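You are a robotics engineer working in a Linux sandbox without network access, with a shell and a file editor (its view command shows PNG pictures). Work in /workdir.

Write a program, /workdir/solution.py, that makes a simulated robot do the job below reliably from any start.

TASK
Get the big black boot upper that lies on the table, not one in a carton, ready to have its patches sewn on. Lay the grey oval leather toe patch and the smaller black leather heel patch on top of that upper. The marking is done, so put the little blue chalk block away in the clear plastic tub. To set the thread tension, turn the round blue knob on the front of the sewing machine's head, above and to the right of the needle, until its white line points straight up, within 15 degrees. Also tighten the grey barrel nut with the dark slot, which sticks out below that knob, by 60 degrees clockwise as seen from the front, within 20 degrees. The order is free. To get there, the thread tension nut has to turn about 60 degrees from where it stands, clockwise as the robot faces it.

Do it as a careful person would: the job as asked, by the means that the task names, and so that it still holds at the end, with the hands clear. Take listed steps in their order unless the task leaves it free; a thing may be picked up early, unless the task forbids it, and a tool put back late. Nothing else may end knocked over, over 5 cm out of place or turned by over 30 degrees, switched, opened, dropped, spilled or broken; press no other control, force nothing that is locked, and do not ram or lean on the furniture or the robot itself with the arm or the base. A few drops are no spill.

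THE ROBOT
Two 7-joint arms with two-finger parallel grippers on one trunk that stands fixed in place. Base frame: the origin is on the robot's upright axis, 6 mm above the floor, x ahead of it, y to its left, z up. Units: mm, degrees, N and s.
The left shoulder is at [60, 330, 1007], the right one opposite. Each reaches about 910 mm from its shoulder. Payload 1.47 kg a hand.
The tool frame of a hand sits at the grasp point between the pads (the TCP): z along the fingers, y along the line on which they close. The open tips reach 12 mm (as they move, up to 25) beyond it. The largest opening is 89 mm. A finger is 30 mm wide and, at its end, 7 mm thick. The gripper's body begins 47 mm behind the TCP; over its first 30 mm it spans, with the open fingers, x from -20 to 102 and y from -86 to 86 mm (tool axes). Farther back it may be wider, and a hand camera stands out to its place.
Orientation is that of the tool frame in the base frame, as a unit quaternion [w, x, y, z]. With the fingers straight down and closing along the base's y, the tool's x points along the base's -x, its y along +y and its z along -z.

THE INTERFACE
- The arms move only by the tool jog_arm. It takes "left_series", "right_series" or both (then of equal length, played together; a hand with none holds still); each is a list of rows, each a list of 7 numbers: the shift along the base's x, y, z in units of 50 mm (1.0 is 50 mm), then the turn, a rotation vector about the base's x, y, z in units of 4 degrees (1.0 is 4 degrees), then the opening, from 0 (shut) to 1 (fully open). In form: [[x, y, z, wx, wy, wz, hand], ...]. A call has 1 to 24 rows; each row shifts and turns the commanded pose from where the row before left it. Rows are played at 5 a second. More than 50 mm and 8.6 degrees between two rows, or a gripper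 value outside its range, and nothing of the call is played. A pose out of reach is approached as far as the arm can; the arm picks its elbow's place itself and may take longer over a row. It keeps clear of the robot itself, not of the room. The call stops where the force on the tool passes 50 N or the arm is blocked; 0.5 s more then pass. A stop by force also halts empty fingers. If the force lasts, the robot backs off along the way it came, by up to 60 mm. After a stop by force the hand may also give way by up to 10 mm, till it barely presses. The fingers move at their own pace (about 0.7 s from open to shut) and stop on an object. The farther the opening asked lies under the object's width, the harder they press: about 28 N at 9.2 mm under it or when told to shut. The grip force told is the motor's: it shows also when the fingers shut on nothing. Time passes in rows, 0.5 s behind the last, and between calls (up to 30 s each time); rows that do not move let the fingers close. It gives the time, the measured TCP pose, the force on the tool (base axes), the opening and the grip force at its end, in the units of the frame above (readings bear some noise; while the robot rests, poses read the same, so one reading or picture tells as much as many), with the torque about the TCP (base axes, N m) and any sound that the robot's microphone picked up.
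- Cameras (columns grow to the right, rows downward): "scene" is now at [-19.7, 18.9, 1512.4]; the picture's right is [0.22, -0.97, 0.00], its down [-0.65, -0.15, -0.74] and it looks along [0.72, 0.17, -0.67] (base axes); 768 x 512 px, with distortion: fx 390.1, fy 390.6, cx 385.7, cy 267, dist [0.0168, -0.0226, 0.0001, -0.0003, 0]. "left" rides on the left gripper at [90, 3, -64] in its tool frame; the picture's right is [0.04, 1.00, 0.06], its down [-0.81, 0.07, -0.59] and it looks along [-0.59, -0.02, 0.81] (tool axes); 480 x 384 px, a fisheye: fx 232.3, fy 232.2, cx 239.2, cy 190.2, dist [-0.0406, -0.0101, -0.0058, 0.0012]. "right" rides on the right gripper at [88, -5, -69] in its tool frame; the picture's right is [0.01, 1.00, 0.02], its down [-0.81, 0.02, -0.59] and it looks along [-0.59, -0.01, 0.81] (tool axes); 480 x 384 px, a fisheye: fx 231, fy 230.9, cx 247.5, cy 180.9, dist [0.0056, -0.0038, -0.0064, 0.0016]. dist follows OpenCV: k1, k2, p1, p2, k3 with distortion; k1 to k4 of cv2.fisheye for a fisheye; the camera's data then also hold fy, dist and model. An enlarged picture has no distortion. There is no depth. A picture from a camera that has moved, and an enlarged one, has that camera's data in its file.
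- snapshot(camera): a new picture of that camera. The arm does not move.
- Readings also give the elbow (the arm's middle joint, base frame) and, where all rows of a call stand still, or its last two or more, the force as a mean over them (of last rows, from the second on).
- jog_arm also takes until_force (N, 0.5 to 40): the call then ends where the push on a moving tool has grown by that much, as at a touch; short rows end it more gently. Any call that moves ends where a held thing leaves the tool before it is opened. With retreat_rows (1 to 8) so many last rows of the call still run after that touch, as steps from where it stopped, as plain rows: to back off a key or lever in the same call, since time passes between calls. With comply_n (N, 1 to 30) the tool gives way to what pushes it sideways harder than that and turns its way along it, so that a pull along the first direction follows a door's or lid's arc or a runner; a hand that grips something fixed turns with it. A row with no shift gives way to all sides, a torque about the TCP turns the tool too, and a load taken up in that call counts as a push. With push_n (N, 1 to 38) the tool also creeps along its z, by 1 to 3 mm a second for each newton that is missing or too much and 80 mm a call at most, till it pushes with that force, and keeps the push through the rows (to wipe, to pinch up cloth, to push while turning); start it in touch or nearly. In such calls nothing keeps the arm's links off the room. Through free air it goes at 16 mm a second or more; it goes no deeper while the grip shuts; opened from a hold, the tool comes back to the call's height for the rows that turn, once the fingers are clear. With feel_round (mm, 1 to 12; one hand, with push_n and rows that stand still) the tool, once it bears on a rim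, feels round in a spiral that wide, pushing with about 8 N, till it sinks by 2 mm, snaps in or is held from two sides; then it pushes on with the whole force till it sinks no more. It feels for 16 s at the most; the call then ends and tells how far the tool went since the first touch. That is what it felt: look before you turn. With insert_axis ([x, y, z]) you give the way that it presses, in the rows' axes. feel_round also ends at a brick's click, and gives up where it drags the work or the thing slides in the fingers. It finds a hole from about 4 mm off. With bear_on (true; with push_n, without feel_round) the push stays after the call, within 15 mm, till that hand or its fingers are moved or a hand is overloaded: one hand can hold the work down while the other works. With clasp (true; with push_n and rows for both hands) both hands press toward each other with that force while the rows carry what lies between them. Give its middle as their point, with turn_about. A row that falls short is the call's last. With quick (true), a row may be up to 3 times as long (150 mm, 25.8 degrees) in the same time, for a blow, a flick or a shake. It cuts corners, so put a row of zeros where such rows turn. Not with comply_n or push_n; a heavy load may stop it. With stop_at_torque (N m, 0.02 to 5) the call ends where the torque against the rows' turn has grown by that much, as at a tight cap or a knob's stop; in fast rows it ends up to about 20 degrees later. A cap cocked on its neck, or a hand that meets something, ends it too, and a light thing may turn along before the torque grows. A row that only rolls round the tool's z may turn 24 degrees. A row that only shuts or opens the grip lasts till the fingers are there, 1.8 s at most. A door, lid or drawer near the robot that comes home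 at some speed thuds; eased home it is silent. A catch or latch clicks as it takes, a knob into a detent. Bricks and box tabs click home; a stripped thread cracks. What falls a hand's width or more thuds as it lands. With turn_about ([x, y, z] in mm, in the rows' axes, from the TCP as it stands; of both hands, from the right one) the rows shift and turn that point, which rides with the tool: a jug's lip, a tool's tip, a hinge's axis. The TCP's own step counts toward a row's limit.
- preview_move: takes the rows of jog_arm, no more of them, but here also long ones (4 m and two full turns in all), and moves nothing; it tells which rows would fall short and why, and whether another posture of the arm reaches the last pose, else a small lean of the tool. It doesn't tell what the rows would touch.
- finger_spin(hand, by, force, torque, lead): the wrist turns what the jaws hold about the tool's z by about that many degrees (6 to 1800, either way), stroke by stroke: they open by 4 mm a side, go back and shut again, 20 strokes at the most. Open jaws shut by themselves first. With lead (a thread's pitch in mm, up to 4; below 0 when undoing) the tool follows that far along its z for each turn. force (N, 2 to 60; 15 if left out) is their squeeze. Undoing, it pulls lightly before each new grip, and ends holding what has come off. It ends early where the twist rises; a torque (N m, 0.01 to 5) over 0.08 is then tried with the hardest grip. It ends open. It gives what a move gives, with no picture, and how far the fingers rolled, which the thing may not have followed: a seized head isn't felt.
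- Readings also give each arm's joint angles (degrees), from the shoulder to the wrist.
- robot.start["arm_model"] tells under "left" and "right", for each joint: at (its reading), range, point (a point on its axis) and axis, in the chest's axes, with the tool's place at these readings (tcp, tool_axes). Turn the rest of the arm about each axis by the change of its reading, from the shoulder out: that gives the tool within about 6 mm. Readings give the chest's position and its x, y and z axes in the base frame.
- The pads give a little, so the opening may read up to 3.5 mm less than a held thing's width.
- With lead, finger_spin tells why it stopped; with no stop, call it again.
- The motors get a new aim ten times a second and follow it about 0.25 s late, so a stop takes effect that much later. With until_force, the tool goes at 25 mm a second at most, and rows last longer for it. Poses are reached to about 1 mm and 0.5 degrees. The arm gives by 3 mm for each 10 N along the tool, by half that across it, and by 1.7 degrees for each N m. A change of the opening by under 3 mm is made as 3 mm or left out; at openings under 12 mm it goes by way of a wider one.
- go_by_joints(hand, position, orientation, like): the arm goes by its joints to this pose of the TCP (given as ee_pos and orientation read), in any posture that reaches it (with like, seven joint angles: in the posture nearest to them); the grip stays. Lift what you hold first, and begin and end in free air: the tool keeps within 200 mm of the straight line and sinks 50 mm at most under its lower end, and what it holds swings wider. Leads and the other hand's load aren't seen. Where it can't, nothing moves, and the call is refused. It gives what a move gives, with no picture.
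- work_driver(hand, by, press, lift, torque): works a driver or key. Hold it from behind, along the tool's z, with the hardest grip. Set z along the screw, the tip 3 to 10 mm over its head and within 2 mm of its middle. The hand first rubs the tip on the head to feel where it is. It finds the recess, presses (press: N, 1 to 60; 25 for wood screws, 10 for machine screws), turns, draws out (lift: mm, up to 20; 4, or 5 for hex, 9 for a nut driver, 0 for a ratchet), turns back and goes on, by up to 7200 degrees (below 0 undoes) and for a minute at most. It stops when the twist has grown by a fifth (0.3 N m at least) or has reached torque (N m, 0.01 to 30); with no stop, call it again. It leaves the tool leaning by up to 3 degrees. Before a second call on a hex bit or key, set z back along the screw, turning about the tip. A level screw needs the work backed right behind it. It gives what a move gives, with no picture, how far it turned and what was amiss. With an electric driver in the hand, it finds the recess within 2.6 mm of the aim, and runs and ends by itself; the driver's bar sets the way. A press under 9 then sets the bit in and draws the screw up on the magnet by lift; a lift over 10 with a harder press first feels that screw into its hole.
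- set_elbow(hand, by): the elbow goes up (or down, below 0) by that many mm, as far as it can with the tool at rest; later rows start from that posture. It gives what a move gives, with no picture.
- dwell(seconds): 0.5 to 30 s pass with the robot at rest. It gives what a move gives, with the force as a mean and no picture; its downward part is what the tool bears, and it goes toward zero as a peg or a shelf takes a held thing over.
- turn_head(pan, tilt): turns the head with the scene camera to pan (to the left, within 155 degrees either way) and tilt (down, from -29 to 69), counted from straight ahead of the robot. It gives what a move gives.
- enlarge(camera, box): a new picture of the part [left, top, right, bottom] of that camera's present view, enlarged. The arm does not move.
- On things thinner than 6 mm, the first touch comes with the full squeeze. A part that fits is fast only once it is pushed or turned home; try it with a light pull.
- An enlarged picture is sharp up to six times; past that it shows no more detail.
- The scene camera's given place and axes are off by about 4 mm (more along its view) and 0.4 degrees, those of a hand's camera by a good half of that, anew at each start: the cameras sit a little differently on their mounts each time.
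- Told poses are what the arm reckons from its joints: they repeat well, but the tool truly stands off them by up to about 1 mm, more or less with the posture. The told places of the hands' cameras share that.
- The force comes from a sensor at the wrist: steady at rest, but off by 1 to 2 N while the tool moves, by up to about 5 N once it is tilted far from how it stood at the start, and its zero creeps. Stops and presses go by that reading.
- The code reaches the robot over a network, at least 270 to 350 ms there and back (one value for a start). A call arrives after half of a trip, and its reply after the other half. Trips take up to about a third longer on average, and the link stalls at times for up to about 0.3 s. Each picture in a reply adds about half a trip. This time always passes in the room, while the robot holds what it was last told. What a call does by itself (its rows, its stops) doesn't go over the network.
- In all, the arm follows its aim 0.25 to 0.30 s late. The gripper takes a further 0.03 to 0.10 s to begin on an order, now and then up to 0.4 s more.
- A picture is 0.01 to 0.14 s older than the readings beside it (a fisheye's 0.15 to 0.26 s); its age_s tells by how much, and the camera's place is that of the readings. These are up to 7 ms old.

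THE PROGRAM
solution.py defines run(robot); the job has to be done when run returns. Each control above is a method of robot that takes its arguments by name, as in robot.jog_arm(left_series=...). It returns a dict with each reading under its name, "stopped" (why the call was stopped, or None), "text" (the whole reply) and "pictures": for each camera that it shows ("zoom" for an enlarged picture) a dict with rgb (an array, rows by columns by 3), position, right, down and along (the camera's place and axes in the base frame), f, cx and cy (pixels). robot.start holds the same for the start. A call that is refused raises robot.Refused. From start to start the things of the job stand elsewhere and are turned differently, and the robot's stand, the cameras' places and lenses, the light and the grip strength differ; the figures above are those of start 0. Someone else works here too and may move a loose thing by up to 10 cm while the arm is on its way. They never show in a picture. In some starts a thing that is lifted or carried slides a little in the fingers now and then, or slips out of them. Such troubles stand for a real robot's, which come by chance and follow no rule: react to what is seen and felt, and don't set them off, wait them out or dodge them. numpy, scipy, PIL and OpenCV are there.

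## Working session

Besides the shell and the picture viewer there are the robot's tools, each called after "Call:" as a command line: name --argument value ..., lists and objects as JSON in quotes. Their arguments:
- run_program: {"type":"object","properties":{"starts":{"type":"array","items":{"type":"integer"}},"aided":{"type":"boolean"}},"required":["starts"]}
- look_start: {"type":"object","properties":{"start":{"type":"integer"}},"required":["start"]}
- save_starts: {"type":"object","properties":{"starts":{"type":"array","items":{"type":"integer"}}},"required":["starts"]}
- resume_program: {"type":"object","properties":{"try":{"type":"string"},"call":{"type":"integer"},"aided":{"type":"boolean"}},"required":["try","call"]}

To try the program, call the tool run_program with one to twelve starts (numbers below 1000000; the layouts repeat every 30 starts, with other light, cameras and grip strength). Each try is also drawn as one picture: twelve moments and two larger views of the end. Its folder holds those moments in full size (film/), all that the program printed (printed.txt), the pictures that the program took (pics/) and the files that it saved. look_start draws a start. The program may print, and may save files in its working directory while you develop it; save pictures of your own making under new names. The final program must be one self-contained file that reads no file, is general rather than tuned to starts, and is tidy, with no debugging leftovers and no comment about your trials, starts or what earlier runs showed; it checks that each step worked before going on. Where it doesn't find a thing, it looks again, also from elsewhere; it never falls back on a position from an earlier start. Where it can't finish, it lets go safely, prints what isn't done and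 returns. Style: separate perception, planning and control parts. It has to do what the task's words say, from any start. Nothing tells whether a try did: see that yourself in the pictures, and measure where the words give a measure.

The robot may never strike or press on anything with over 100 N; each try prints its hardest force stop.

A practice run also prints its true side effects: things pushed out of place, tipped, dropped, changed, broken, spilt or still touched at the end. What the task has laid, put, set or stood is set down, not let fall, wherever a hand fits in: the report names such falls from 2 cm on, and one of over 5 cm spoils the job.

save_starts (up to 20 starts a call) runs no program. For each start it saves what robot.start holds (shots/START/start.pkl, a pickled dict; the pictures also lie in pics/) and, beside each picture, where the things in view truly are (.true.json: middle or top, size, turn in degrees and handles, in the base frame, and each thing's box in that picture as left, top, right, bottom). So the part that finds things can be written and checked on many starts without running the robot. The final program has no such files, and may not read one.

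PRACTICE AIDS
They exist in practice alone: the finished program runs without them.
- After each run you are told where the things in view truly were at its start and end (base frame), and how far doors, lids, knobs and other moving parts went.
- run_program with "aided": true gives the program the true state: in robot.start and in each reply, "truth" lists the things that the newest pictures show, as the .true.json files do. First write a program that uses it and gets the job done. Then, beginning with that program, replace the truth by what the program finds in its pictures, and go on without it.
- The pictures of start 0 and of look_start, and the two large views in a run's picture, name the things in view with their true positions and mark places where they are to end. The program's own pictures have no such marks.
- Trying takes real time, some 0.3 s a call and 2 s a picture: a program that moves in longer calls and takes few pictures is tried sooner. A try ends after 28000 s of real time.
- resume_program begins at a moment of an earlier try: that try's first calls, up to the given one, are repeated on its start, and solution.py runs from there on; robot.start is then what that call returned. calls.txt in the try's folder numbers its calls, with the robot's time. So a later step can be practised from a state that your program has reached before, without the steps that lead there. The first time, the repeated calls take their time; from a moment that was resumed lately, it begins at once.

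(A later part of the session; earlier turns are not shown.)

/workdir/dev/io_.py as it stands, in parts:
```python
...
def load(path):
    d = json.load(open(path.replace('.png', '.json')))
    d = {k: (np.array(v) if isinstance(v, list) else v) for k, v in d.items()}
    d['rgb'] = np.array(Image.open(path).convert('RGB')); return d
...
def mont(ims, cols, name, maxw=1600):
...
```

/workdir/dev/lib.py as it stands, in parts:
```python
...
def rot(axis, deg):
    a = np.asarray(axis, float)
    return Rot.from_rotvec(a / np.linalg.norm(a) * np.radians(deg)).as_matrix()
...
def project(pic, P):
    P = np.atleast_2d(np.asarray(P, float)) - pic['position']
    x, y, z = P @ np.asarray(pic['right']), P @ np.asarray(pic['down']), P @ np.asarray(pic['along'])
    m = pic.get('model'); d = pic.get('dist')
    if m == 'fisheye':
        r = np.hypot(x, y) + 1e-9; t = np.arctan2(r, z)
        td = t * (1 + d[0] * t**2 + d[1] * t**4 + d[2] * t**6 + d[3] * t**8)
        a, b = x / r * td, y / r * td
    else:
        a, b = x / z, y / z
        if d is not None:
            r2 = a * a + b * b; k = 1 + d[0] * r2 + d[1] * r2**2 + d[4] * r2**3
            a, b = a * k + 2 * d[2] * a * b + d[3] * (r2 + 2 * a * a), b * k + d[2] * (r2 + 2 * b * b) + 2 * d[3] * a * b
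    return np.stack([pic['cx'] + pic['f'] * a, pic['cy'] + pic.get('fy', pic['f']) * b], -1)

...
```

Call:
run_program --starts '[0,2,15]' --aided true

```text
start 0: the program ran to its end; ended at 33 s after 23 calls; force stops 0; side effects: none; picture: runs/009_start0/film.png
truly, at the start (base frame, mm): grey toe patch middle [575.0, -267.0, 755.0], its own corners [[546.0, -313.0, 755.0], [612.0, -307.0, 755.0], [593.0, -223.0, 755.0], [548.0, -227.0, 755.0]], 100% lying open; boot upper at the machine middle [693.0, 175.0, 772.0], its own corners [[461.0, 227.0, 700.0], [459.0, -24.0, 714.0], [945.0, 115.0, 759.0], [821.0, 320.0, 755.0]], 93% lying open; black heel patch middle [574.0, -117.0, 755.0], its own corners [[544.0, -161.0, 755.0], [604.0, -161.0, 755.0], [595.0, -74.0, 755.0], [552.0, -74.0, 755.0]], 100% lying open; blue chalk holder middle [563.0, 478.0, 769.0], turned 151.0 degrees; clear tub middle [820.0, 437.0, 794.0], turned -152.0 degrees; blue pre-tension knob middle [665.0, -39.0, 1122.0], turned to -70.0 degrees (shut -90.0, open 90.0); thread tension nut middle [666.0, 8.0, 1051.0], turned to 0.0 degrees (shut -90.0, open 90.0); counter reset key middle [672.0, -260.0, 1114.0], slid to -0.0 (shut 0.0, open 2.0)
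truly, at the end (base frame, mm): grey toe patch middle [575.0, -267.0, 755.0], its own corners [[546.0, -313.0, 755.0], [612.0, -307.0, 755.0], [593.0, -223.0, 755.0], [548.0, -227.0, 755.0]], 100% lying open; boot upper at the machine middle [693.0, 175.0, 772.0], its own corners [[461.0, 227.0, 700.0], [459.0, -24.0, 714.0], [945.0, 115.0, 759.0], [821.0, 320.0, 755.0]], 93% lying open; black heel patch middle [574.0, -117.0, 755.0], its own corners [[544.0, -161.0, 755.0], [604.0, -161.0, 755.0], [595.0, -74.0, 755.0], [552.0, -74.0, 755.0]], 100% lying open; blue chalk holder middle [563.0, 478.0, 769.0], turned 151.0 degrees; clear tub middle [820.0, 437.0, 794.0], turned -152.0 degrees; blue pre-tension knob middle [665.0, -39.0, 1122.0], turned to -70.0 degrees (shut -90.0, open 90.0); thread tension nut middle [666.0, 8.0, 1051.0], turned to 0.0 degrees (shut -90.0, open 90.0); large stitch key middle [691.0, 23.0, 1007.0], slid to -0.0 (shut 0.0, open 2.0); needle lamp key middle [691.0, 5.0, 1025.0], slid to -0.0 (shut 0.0, open 2.0); half-stitch key middle [691.0, 24.0, 1027.0], slid to -0.0 (shut 0.0, open 2.0); needle bar middle [717.0, 61.0, 1001.0], slid to -0.0 (shut 0.0, open 28.0); hook cover middle [729.0, 31.0, 920.0], turned to -0.0 degrees (shut 0.0, open 120.0); roller foot middle [717.0, 83.0, 951.0], turned to -0.0 degrees (shut 0.0, open 360.0); presser bar middle [722.0, 78.0, 981.0], slid to -0.0 (shut 0.0, open 12.0); boot buckle middle [627.0, 211.0, 806.0], turned -55.0 degrees; reverse lever middle [652.0, -265.0, 831.0], turned to -0.0 degrees (shut 0.0, open 14.0)
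truly, parts that move: blue pre-tension knob turns from -90 (shut) to 90 (open) degrees: -70 at the start, -70 to -70 on the way, -70 at the end; thread tension nut turns from -90 (shut) to 90 (open) degrees: 0 at the start, 0 to 0 on the way, 0 at the end; counter reset key slides from 0 (shut) to 2 (open) mm: -0 at the start, -0 to -0 on the way, -0 at the end; power switch turns from -12 (shut) to 12 (open) degrees: 12 at the start, 12 to 12 on the way, 12 at the end; back-tack key slides from 0 (shut) to 2 (open) mm: -0 at the start, -0 to -0 on the way, -0 at the end; handwheel turns from 0 (shut) to 360 (open) degrees: 0 at the start, 0 to 0 on the way, 0 at the end; stitch length dial turns from -60 (shut) to 60 (open) degrees: 0 at the start, 0 to 0 on the way, 0 at the end; speed dial turns from -60 (shut) to 60 (open) degrees: 0 at the start, 0 to 0 on the way, 0 at the end

start 2: the program ran to its end; ended at 25 s after 19 calls; force stops 0; side effects: none; picture: runs/009_start2/film.png
truly, at the start (base frame, mm): grey toe patch middle [605.0, 260.0, 769.0], its own corners [[617.0, 207.0, 769.0], [659.0, 259.0, 769.0], [586.0, 304.0, 769.0], [558.0, 269.0, 769.0]], 100% lying open; boot upper at the machine middle [373.0, 654.0, 786.0], its own corners [[173.0, 526.0, 713.0], [351.0, 348.0, 727.0], [592.0, 792.0, 772.0], [358.0, 847.0, 769.0]], 93% lying open; black heel patch middle [497.0, 364.0, 769.0], its own corners [[508.0, 313.0, 769.0], [549.0, 355.0, 769.0], [481.0, 410.0, 769.0], [451.0, 379.0, 769.0]], 100% lying open; blue chalk holder middle [273.0, 926.0, 782.0], turned 21.0 degrees; clear tub middle [136.0, 904.0, 807.0], turned -6.0 degrees; blue pre-tension knob middle [505.0, 484.0, 1136.0], turned to -70.0 degrees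 (shut -90.0, open 90.0); thread tension nut middle [473.0, 518.0, 1064.0], turned to 0.0 degrees (shut -90.0, open 90.0); needle lamp key middle [492.0, 533.0, 1038.0], slid to -0.0 (shut 0.0, open 2.0); large stitch key middle [479.0, 546.0, 1021.0], slid to -0.0 (shut 0.0, open 2.0); counter reset key middle [668.0, 335.0, 1128.0], slid to -0.0 (shut 0.0, open 2.0); back-tack key middle [694.0, 310.0, 1128.0], slid to -0.0 (shut 0.0, open 2.0); power switch middle [720.0, 281.0, 1130.0], turned to 12.0 degrees (shut -12.0, open 12.0); needle bar middle [471.0, 591.0, 1015.0], slid to -0.0 (shut 0.0, open 28.0)
truly, at the end (base frame, mm): grey toe patch middle [605.0, 260.0, 769.0], its own corners [[617.0, 207.0, 769.0], [659.0, 259.0, 769.0], [586.0, 304.0, 769.0], [558.0, 269.0, 769.0]], 100% lying open; boot upper at the machine middle [373.0, 654.0, 786.0], its own corners [[173.0, 526.0, 713.0], [351.0, 348.0, 727.0], [592.0, 792.0, 772.0], [358.0, 847.0, 769.0]], 93% lying open; black heel patch middle [497.0, 364.0, 769.0], its own corners [[508.0, 313.0, 769.0], [549.0, 355.0, 769.0], [481.0, 410.0, 769.0], [451.0, 379.0, 769.0]], 100% lying open; blue chalk holder middle [273.0, 926.0, 782.0], turned 21.0 degrees; clear tub middle [136.0, 904.0, 807.0], turned -6.0 degrees; blue pre-tension knob middle [505.0, 484.0, 1136.0], turned to -70.0 degrees (shut -90.0, open 90.0); thread tension nut middle [473.0, 518.0, 1064.0], turned to 0.0 degrees (shut -90.0, open 90.0); large stitch key middle [479.0, 546.0, 1021.0], slid to -0.0 (shut 0.0, open 2.0); needle lamp key middle [492.0, 533.0, 1038.0], slid to -0.0 (shut 0.0, open 2.0); half-stitch key middle [479.0, 547.0, 1040.0], slid to -0.0 (shut 0.0, open 2.0); needle bar middle [471.0, 591.0, 1015.0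], slid to -0.0 (shut 0.0, open 28.0); hook cover middle [500.0, 579.0, 933.0], turned to -0.0 degrees (shut 0.0, open 120.0); roller foot middle [455.0, 607.0, 964.0], turned to -0.0 degrees (shut 0.0, open 360.0); presser bar middle [462.0, 607.0, 994.0], slid to -0.0 (shut 0.0, open 12.0); thread take-up middle [455.0, 556.0, 1180.0], slid to -0.0 (shut 0.0, open 45.0); boot buckle middle [301.0, 632.0, 819.0], turned -10.0 degrees
truly, parts that move: blue pre-tension knob turns from -90 (shut) to 90 (open) degrees: -70 at the start, -70 to -70 on the way, -70 at the end; thread tension nut turns from -90 (shut) to 90 (open) degrees: 0 at the start, 0 to 0 on the way, 0 at the end; needle lamp key slides from 0 (shut) to 2 (open) mm: -0 at the start, -0 to -0 on the way, -0 at the end; large stitch key slides from 0 (shut) to 2 (open) mm: -0 at the start, -0 to -0 on the way, -0 at the end; counter reset key slides from 0 (shut) to 2 (open) mm: -0 at the start, -0 to -0 on the way, -0 at the end; back-tack key slides from 0 (shut) to 2 (open) mm: -0 at the start, -0 to -0 on the way, -0 at the end; power switch turns from -12 (shut) to 12 (open) degrees: 12 at the start, 12 to 12 on the way, 12 at the end; needle bar slides from 0 (shut) to 28 (open) mm: -0 at the start, -0 to -0 on the way, -0 at the end

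start 15: the program ran to its end; ended at 18 s after 14 calls; force stops 0; side effects: none; picture: runs/009_start15/film.png
truly, at the start (base frame, mm): grey toe patch middle [567.0, 312.0, 751.0], its own corners [[584.0, 260.0, 751.0], [621.0, 316.0, 751.0], [543.0, 354.0, 751.0], [519.0, 316.0, 751.0]], 100% lying open; boot upper at the machine middle [294.0, 679.0, 768.0], its own corners [[109.0, 530.0, 696.0], [305.0, 373.0, 709.0], [498.0, 839.0, 755.0], [259.0, 870.0, 751.0]], 93% lying open; black heel patch middle [449.0, 404.0, 751.0], its own corners [[464.0, 354.0, 751.0], [501.0, 401.0, 751.0], [428.0, 448.0, 751.0], [401.0, 414.0, 751.0]], 100% lying open; blue chalk holder middle [57.0, 736.0, 764.0], turned 152.0 degrees; clear tub middle [163.0, 1066.0, 788.0], turned -75.0 degrees; blue pre-tension knob middle [444.0, 525.0, 1118.0], turned to -70.0 degrees (shut -90.0, open 90.0); thread tension nut middle [408.0, 554.0, 1047.0], turned to 0.0 degrees (shut -90.0, open 90.0)
truly, at the end (base frame, mm): grey toe patch middle [567.0, 312.0, 751.0], its own corners [[584.0, 260.0, 751.0], [621.0, 316.0, 751.0], [543.0, 354.0, 751.0], [519.0, 316.0, 751.0]], 100% lying open; boot upper at the machine middle [294.0, 679.0, 768.0], its own corners [[109.0, 530.0, 696.0], [305.0, 373.0, 709.0], [498.0, 839.0, 755.0], [259.0, 870.0, 751.0]], 93% lying open; black heel patch middle [449.0, 404.0, 751.0], its own corners [[464.0, 354.0, 751.0], [501.0, 401.0, 751.0], [428.0, 448.0, 751.0], [401.0, 414.0, 751.0]], 100% lying open; blue chalk holder middle [57.0, 736.0, 764.0], turned 152.0 degrees; clear tub middle [163.0, 1066.0, 788.0], turned -75.0 degrees; blue pre-tension knob middle [444.0, 525.0, 1118.0], turned to -70.0 degrees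 (shut -90.0, open 90.0); thread tension nut middle [408.0, 554.0, 1047.0], turned to 0.0 degrees (shut -90.0, open 90.0); foot lifter lever middle [397.0, 722.0, 1060.0], turned to 0.0 degrees (shut 0.0, open 60.0); roller foot middle [381.0, 641.0, 946.0], turned to -0.0 degrees (shut 0.0, open 360.0); presser bar middle [388.0, 642.0, 976.0], slid to -0.0 (shut 0.0, open 12.0); boot buckle middle [237.0, 742.0, 811.0], turned -20.0 degrees; hook cover middle [429.0, 618.0, 915.0], turned to -0.0 degrees (shut 0.0, open 120.0); large stitch key middle [411.0, 583.0, 1003.0], slid to -0.0 (shut 0.0, open 2.0); boot buckle middle [225.0, 650.0, 801.0], turned -4.0 degrees; half-stitch key middle [411.0, 584.0, 1022.0], slid to -0.0 (shut 0.0, open 2.0)
truly, parts that move: blue pre-tension knob turns from -90 (shut) to 90 (open) degrees: -70 at the start, -70 to -70 on the way, -70 at the end; thread tension nut turns from -90 (shut) to 90 (open) degrees: 0 at the start, 0 to 0 on the way, 0 at the end; half-stitch key slides from 0 (shut) to 2 (open) mm: -0 at the start, -0 to -0 on the way, -0 at the end; needle lamp key slides from 0 (shut) to 2 (open) mm: -0 at the start, -0 to -0 on the way, -0 at the end; large stitch key slides from 0 (shut) to 2 (open) mm: -0 at the start, -0 to -0 on the way, -0 at the end; presser bar slides from 0 (shut) to 12 (open) mm: -0 at the start, -0 to -0 on the way, -0 at the end; roller foot turns from 0 (shut) to 360 (open) degrees: -0 at the start, -0 to -0 on the way, -0 at the end; hook cover turns from 0 (shut) to 120 (open) degrees: -0 at the start, -0 to -0 on the way, -0 at the end
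```

```bash
cd /workdir && for s in 2 15; do grep -v '^$' runs/009_start$s/printed.txt | tail -5 | cut -c1-200; done; ls runs/009_start0; cat > dev/v1.py <<'E'
import sys; sys.path.insert(0,'dev')
from lib import *; from io_ import *; import pickle
ims=[]
for s in (0,2,15):
    D=pickle.load(open(glob.glob(f'runs/009_start{s}/**/data.pkl',recursive=True)[0],'rb'))
    for k in ('scene','over','z_chalk','z_tub'):
        ims.append(cv2.resize(D[k]['rgb'],(400,300),interpolation=cv2.INTER_AREA))
mont(ims,4,'m1.png')
E
python3 dev/v1.py
```

```text
like [-37.9 -29.5  -1.5 148.9 -37.1  62.   34.8]
t=18.0 left aim [243.7 620.6 969.4] at [243.4, 620.6, 969.9] F [-0.7, -0.5, 0.2] T [0.05, -0.08, -0.08] w 88.8 0.1 q [-37.9, -29.6, -1.5, 148.9, -37.0, 62.0, 34.5] stop None
like [  17.5  -35.1   -0.   167.6 -108.5   70.9  135.7]
t=21.1 left aim [ 440.2  417.3 1048. ] at [440.3, 416.7, 1047.9] F [-0.9, -0.2, -0.2] T [0.0, -0.05, -0.09] w 88.8 0.0 q [16.7, -35.1, 0.8, 167.7, -108.5, 70.5, 136.0] stop None
t=23.8 left aim [407.1 449.2 977. ] at [407.1, 450.4, 976.9] F [-1.1, -0.4, -0.3] T [0.0, -0.06, -0.06] w 88.8 0.1 q [13.4, -29.7, -1.4, 176.6, -117.8, 74.0, 150.8] stop None
like [-109.7  -22.1   -0.   130.5   38.7   55.8  -75.4]
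t=13.9 left aim [   7.3  777.9 1080. ] at [8.0, 778.4, 1080.1] F [-0.3, -0.2, 0.2] T [-0.01, -0.01, -0.02] w 88.9 0.0 q [-104.6, -22.1, -4.1, 130.7, 37.0, 54.7, -74.2] stop None
like [-40.7  -7.1  -2.  149.3  56.2 -17.1 -39.2]
t=17.6 left aim [332.5 745.5 961.6] at [308.8, 759.4, 961.1] F [-33.9, 31.1, -10.4] T [-1.08, -1.32, -0.91] w 82.1 0.0 q [-41.3, -8.8, -7.0, 150.3, 49.9, -13.4, -34.1] stop None
REFUSED it found no way there; nothing moved
calls.txt
data.pkl
film
film.png
pics
printed.txt
solution.py
```

View /workdir/pics/m1.png

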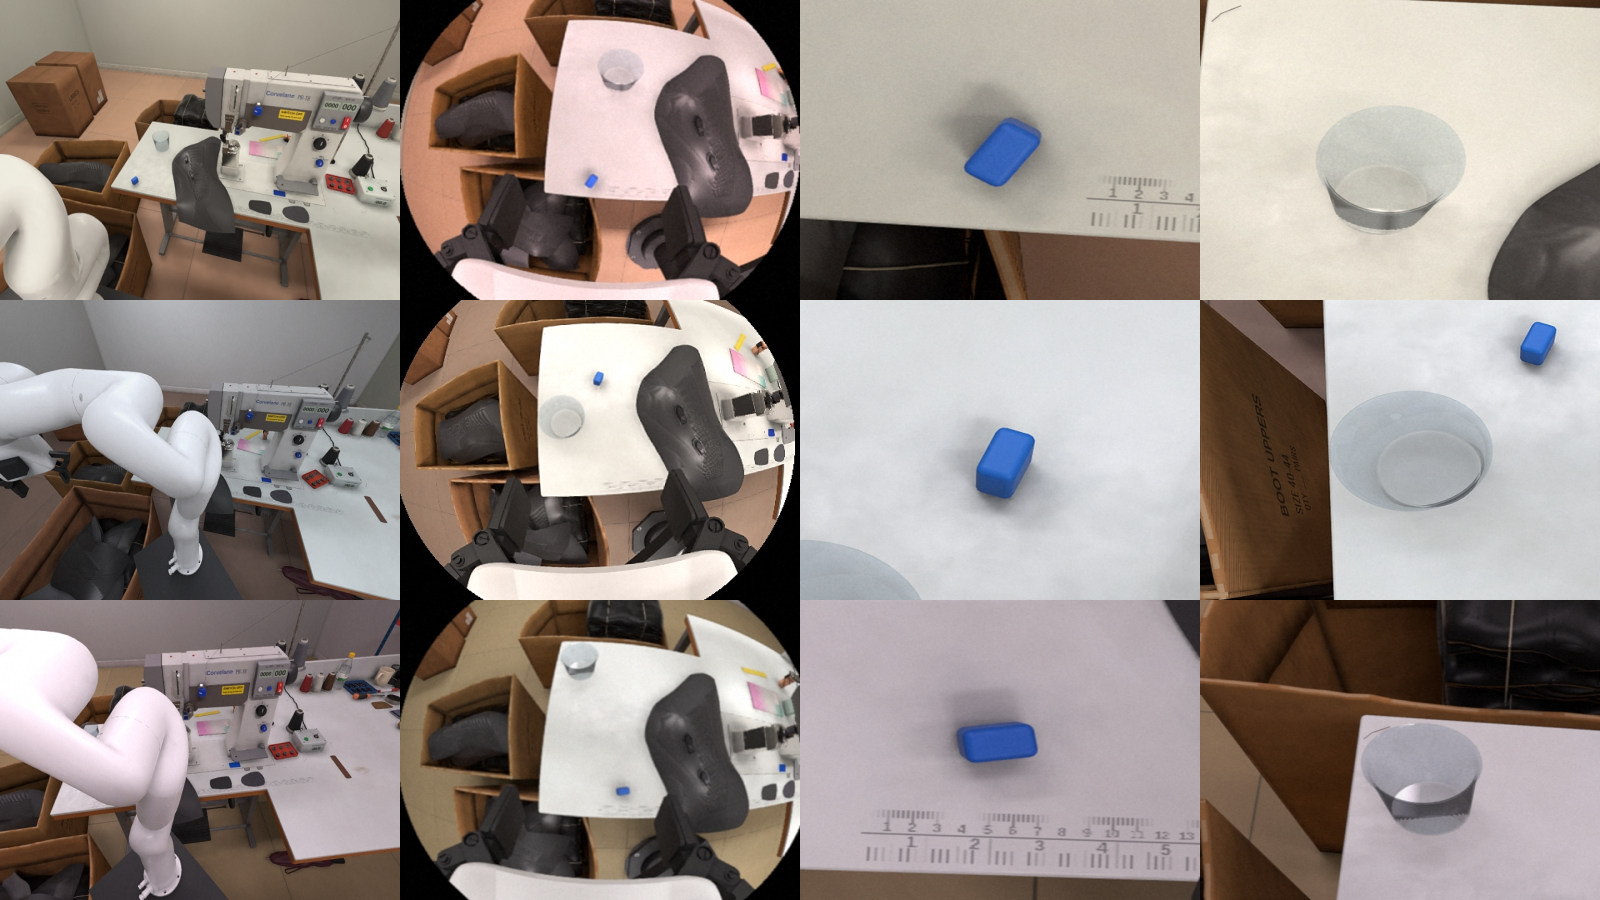

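```bash
cd /workdir && cat > dev/v2.py <<'E'
import sys; sys.path.insert(0,'dev')
from lib import *; from io_ import *; import pickle, itertools
np.set_printoptions(precision=1,suppress=True,linewidth=200)
D=pickle.load(open('runs/009_start0/data.pkl','rb'))
M=rot(Z,D['yaw']); o=D['o']
for n,t in D['truth'].items(): print(n, M.T@(np.array(t['centre'])-o), t.get('size',''))
def ortho(pic,org,u,v,w,h,s):
    a,b=np.meshgrid(np.arange(int(w*s))/s,np.arange(int(h*s))/s)
    P=o+(np.array(org,float)+a[...,None]*u+b[...,None]*v)@M.T
    uv=project(pic,P.reshape(-1,3)).reshape(*a.shape,2).astype(np.float32)
    im=cv2.remap(pic['rgb'],uv[...,0],uv[...,1],cv2.INTER_LINEAR); ov=im.copy()
    for k in range(0,w,50):
        cv2.line(ov,(int(k*s),0),(int(k*s),2000),(255,0,0)); cv2.putText(im,'%d'%(-(np.array(org)@u+k)),(int(k*s),12),0,.4,(0,255,0))
    for k in range(0,h,50):
        cv2.line(ov,(0,int(k*s)),(3000,int(k*s)),(255,0,0)); cv2.putText(im,'%d'%(-(np.array(org)@v+k)),(0,int(k*s)),0,.4,(0,255,0))
    return cv2.addWeighted(im,.75,ov,.25,0)
a=ortho(D['scene'],(400,700,0),-Y,-X,1200,700,1.3)
b=ortho(D['over'],(400,700,0),-Y,-X,1200,700,1.3)
mont([a,b],1,'m1.png')
def rays(pic,uv):
    K=np.array([[pic['f'],0,pic['cx']],[0,pic.get('fy',pic['f']),pic['cy']],[0,0,1.]]); uv=np.array(uv,float).reshape(-1,1,2)
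    xy=(cv2.fisheye.undistortPoints(uv,K,np.array(pic['dist'])) if pic.get('model')=='fisheye' else cv2.undistortPoints(uv,K,pic.get('dist'))).reshape(-1,2)
    d=xy[:,:1]*pic['right']+xy[:,1:]*pic['down']+pic['along']; return d/np.linalg.norm(d,axis=1)[:,None]
def blobs(pic,col):
    hsv=cv2.cvtColor(pic['rgb'],cv2.COLOR_RGB2HSV); h,s,v=[hsv[...,i].astype(int) for i in range(3)]
    m={'blue':(abs(h-112)<12)&(s>130)&(v>40),'yellow':(abs(h-26)<8)&(s>130)&(v>90),'red':((h<5)|(h>172))&(s>150)&(v>70)}[col]
    out=[]
    for c in cv2.findContours(m.astype(np.uint8),cv2.RETR_EXTERNAL,cv2.CHAIN_APPROX_NONE)[0]:
        mm=cv2.moments(cv2.convexHull(c))
        if mm['m00']>15: out.append((mm['m10']/mm['m00'],mm['m01']/mm['m00']))
    return np.array(out).reshape(-1,2)
for name,col,g in (('label','yellow',(15,-125,360)),('knob','blue',(-14,0,368)),('speed','blue',(7,-283,176)),('sticker','blue',(-15,-155,0)),('switch','red',(-8,-296,362))):
  for s in (0,2):
    D=pickle.load(open(f'runs/009_start{s}/data.pkl','rb')); M=rot(Z,D['yaw']); o=D['o']
    pics=[v for v in D.values() if isinstance(v,dict) and 'rgb' in v]
    if s==0: pics+=[load(f) for f in glob.glob('runs/00[48]_start0/pics/*right.png')]
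    P=o+M@np.array(g,float)
    for gate in (25,10):
        A=np.zeros((3,3)); B=np.zeros(3); n=0
        for pic in pics:
            bl=blobs(pic,col)
            if not len(bl): continue
            d=rays(pic,bl); r=P-pic['position']; e=np.linalg.norm(np.cross(d,r),axis=1); i=e.argmin()
            if e[i]<gate:
                N=(np.eye(3)-np.outer(d[i],d[i]))/np.linalg.norm(r); A+=N; B+=N@pic['position']; n+=1
        if n>1: P=np.linalg.solve(A+1e-7*np.eye(3),B+1e-7*P)
    print(s,name,n,M.T@(P-o))
E
python3 dev/v2.py
```

```text
grey toe patch [-104.3 -227.     1. ] 
boot upper at the machine [ 18.1 213.8  18. ] 
black heel patch [-103.8  -77.     1. ] 
blue chalk holder [-108.8  518.1   15. ] [30.0, 18.0, 30.0]
clear tub [147.8 474.5  40. ] [96.0, 94.0, 79.0]
blue pre-tension knob [-12.    0.1 368. ] 
thread tension nut [-10.5  47.1 297. ] 
counter reset key [  -7.2 -220.9  360. ] 
power switch [ -10.  -295.9  363. ] 
back-tack key [  -7.6 -256.9  360. ] 
handwheel [  65.4 -356.7  376. ] 
stitch length dial [   6.5 -253.1  260. ] 
speed dial [   7.2 -283.1  176. ] 
boot buckle [-47.5 250.5  52. ] [24.0, 51.0, 12.0]
presser bar [ 46.2 116.5 227. ] 
roller foot [ 41.2 121.6 197. ] 
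needle bar [ 41.   99.6 247. ] 
black thread cone [ 243.  -396.5  363. ] [64.0, 64.0, 113.0]
grey thread cone [ 243.8 -516.5  363. ] [64.0, 64.0, 113.0]
green winder key [  42.6 -542.5   60. ] 
half-stitch key [ 14.6  62.9 273. ] 
large stitch key [ 14.6  61.9 253. ] 
hook cover [ 52.7  69.5 166. ] 
needle lamp key [ 14.4  43.9 271. ] 
thread take-up [  4.9  86.  413. ] 
reverse lever [ -27.3 -225.7   77. ] 
0 label 12 [  19.8 -121.3  353.1]
2 label 5 [  20.8 -125.3  349.8]
0 knob 13 [-13.8   0.8 370.5]
2 knob 5 [-15.   -2.1 367.7]
0 speed 9 [  11.1 -287.   174.1]
2 speed 5 [   8.8 -288.7  171.7]
0 sticker 11 [ -20.7 -166.2    5.1]
2 sticker 4 [ -17.5 -170.2   -4.3]
0 switch 4 [ -12.  -298.3  363.8]
2 switch 3 [-223.2 -172.   480. ]
```

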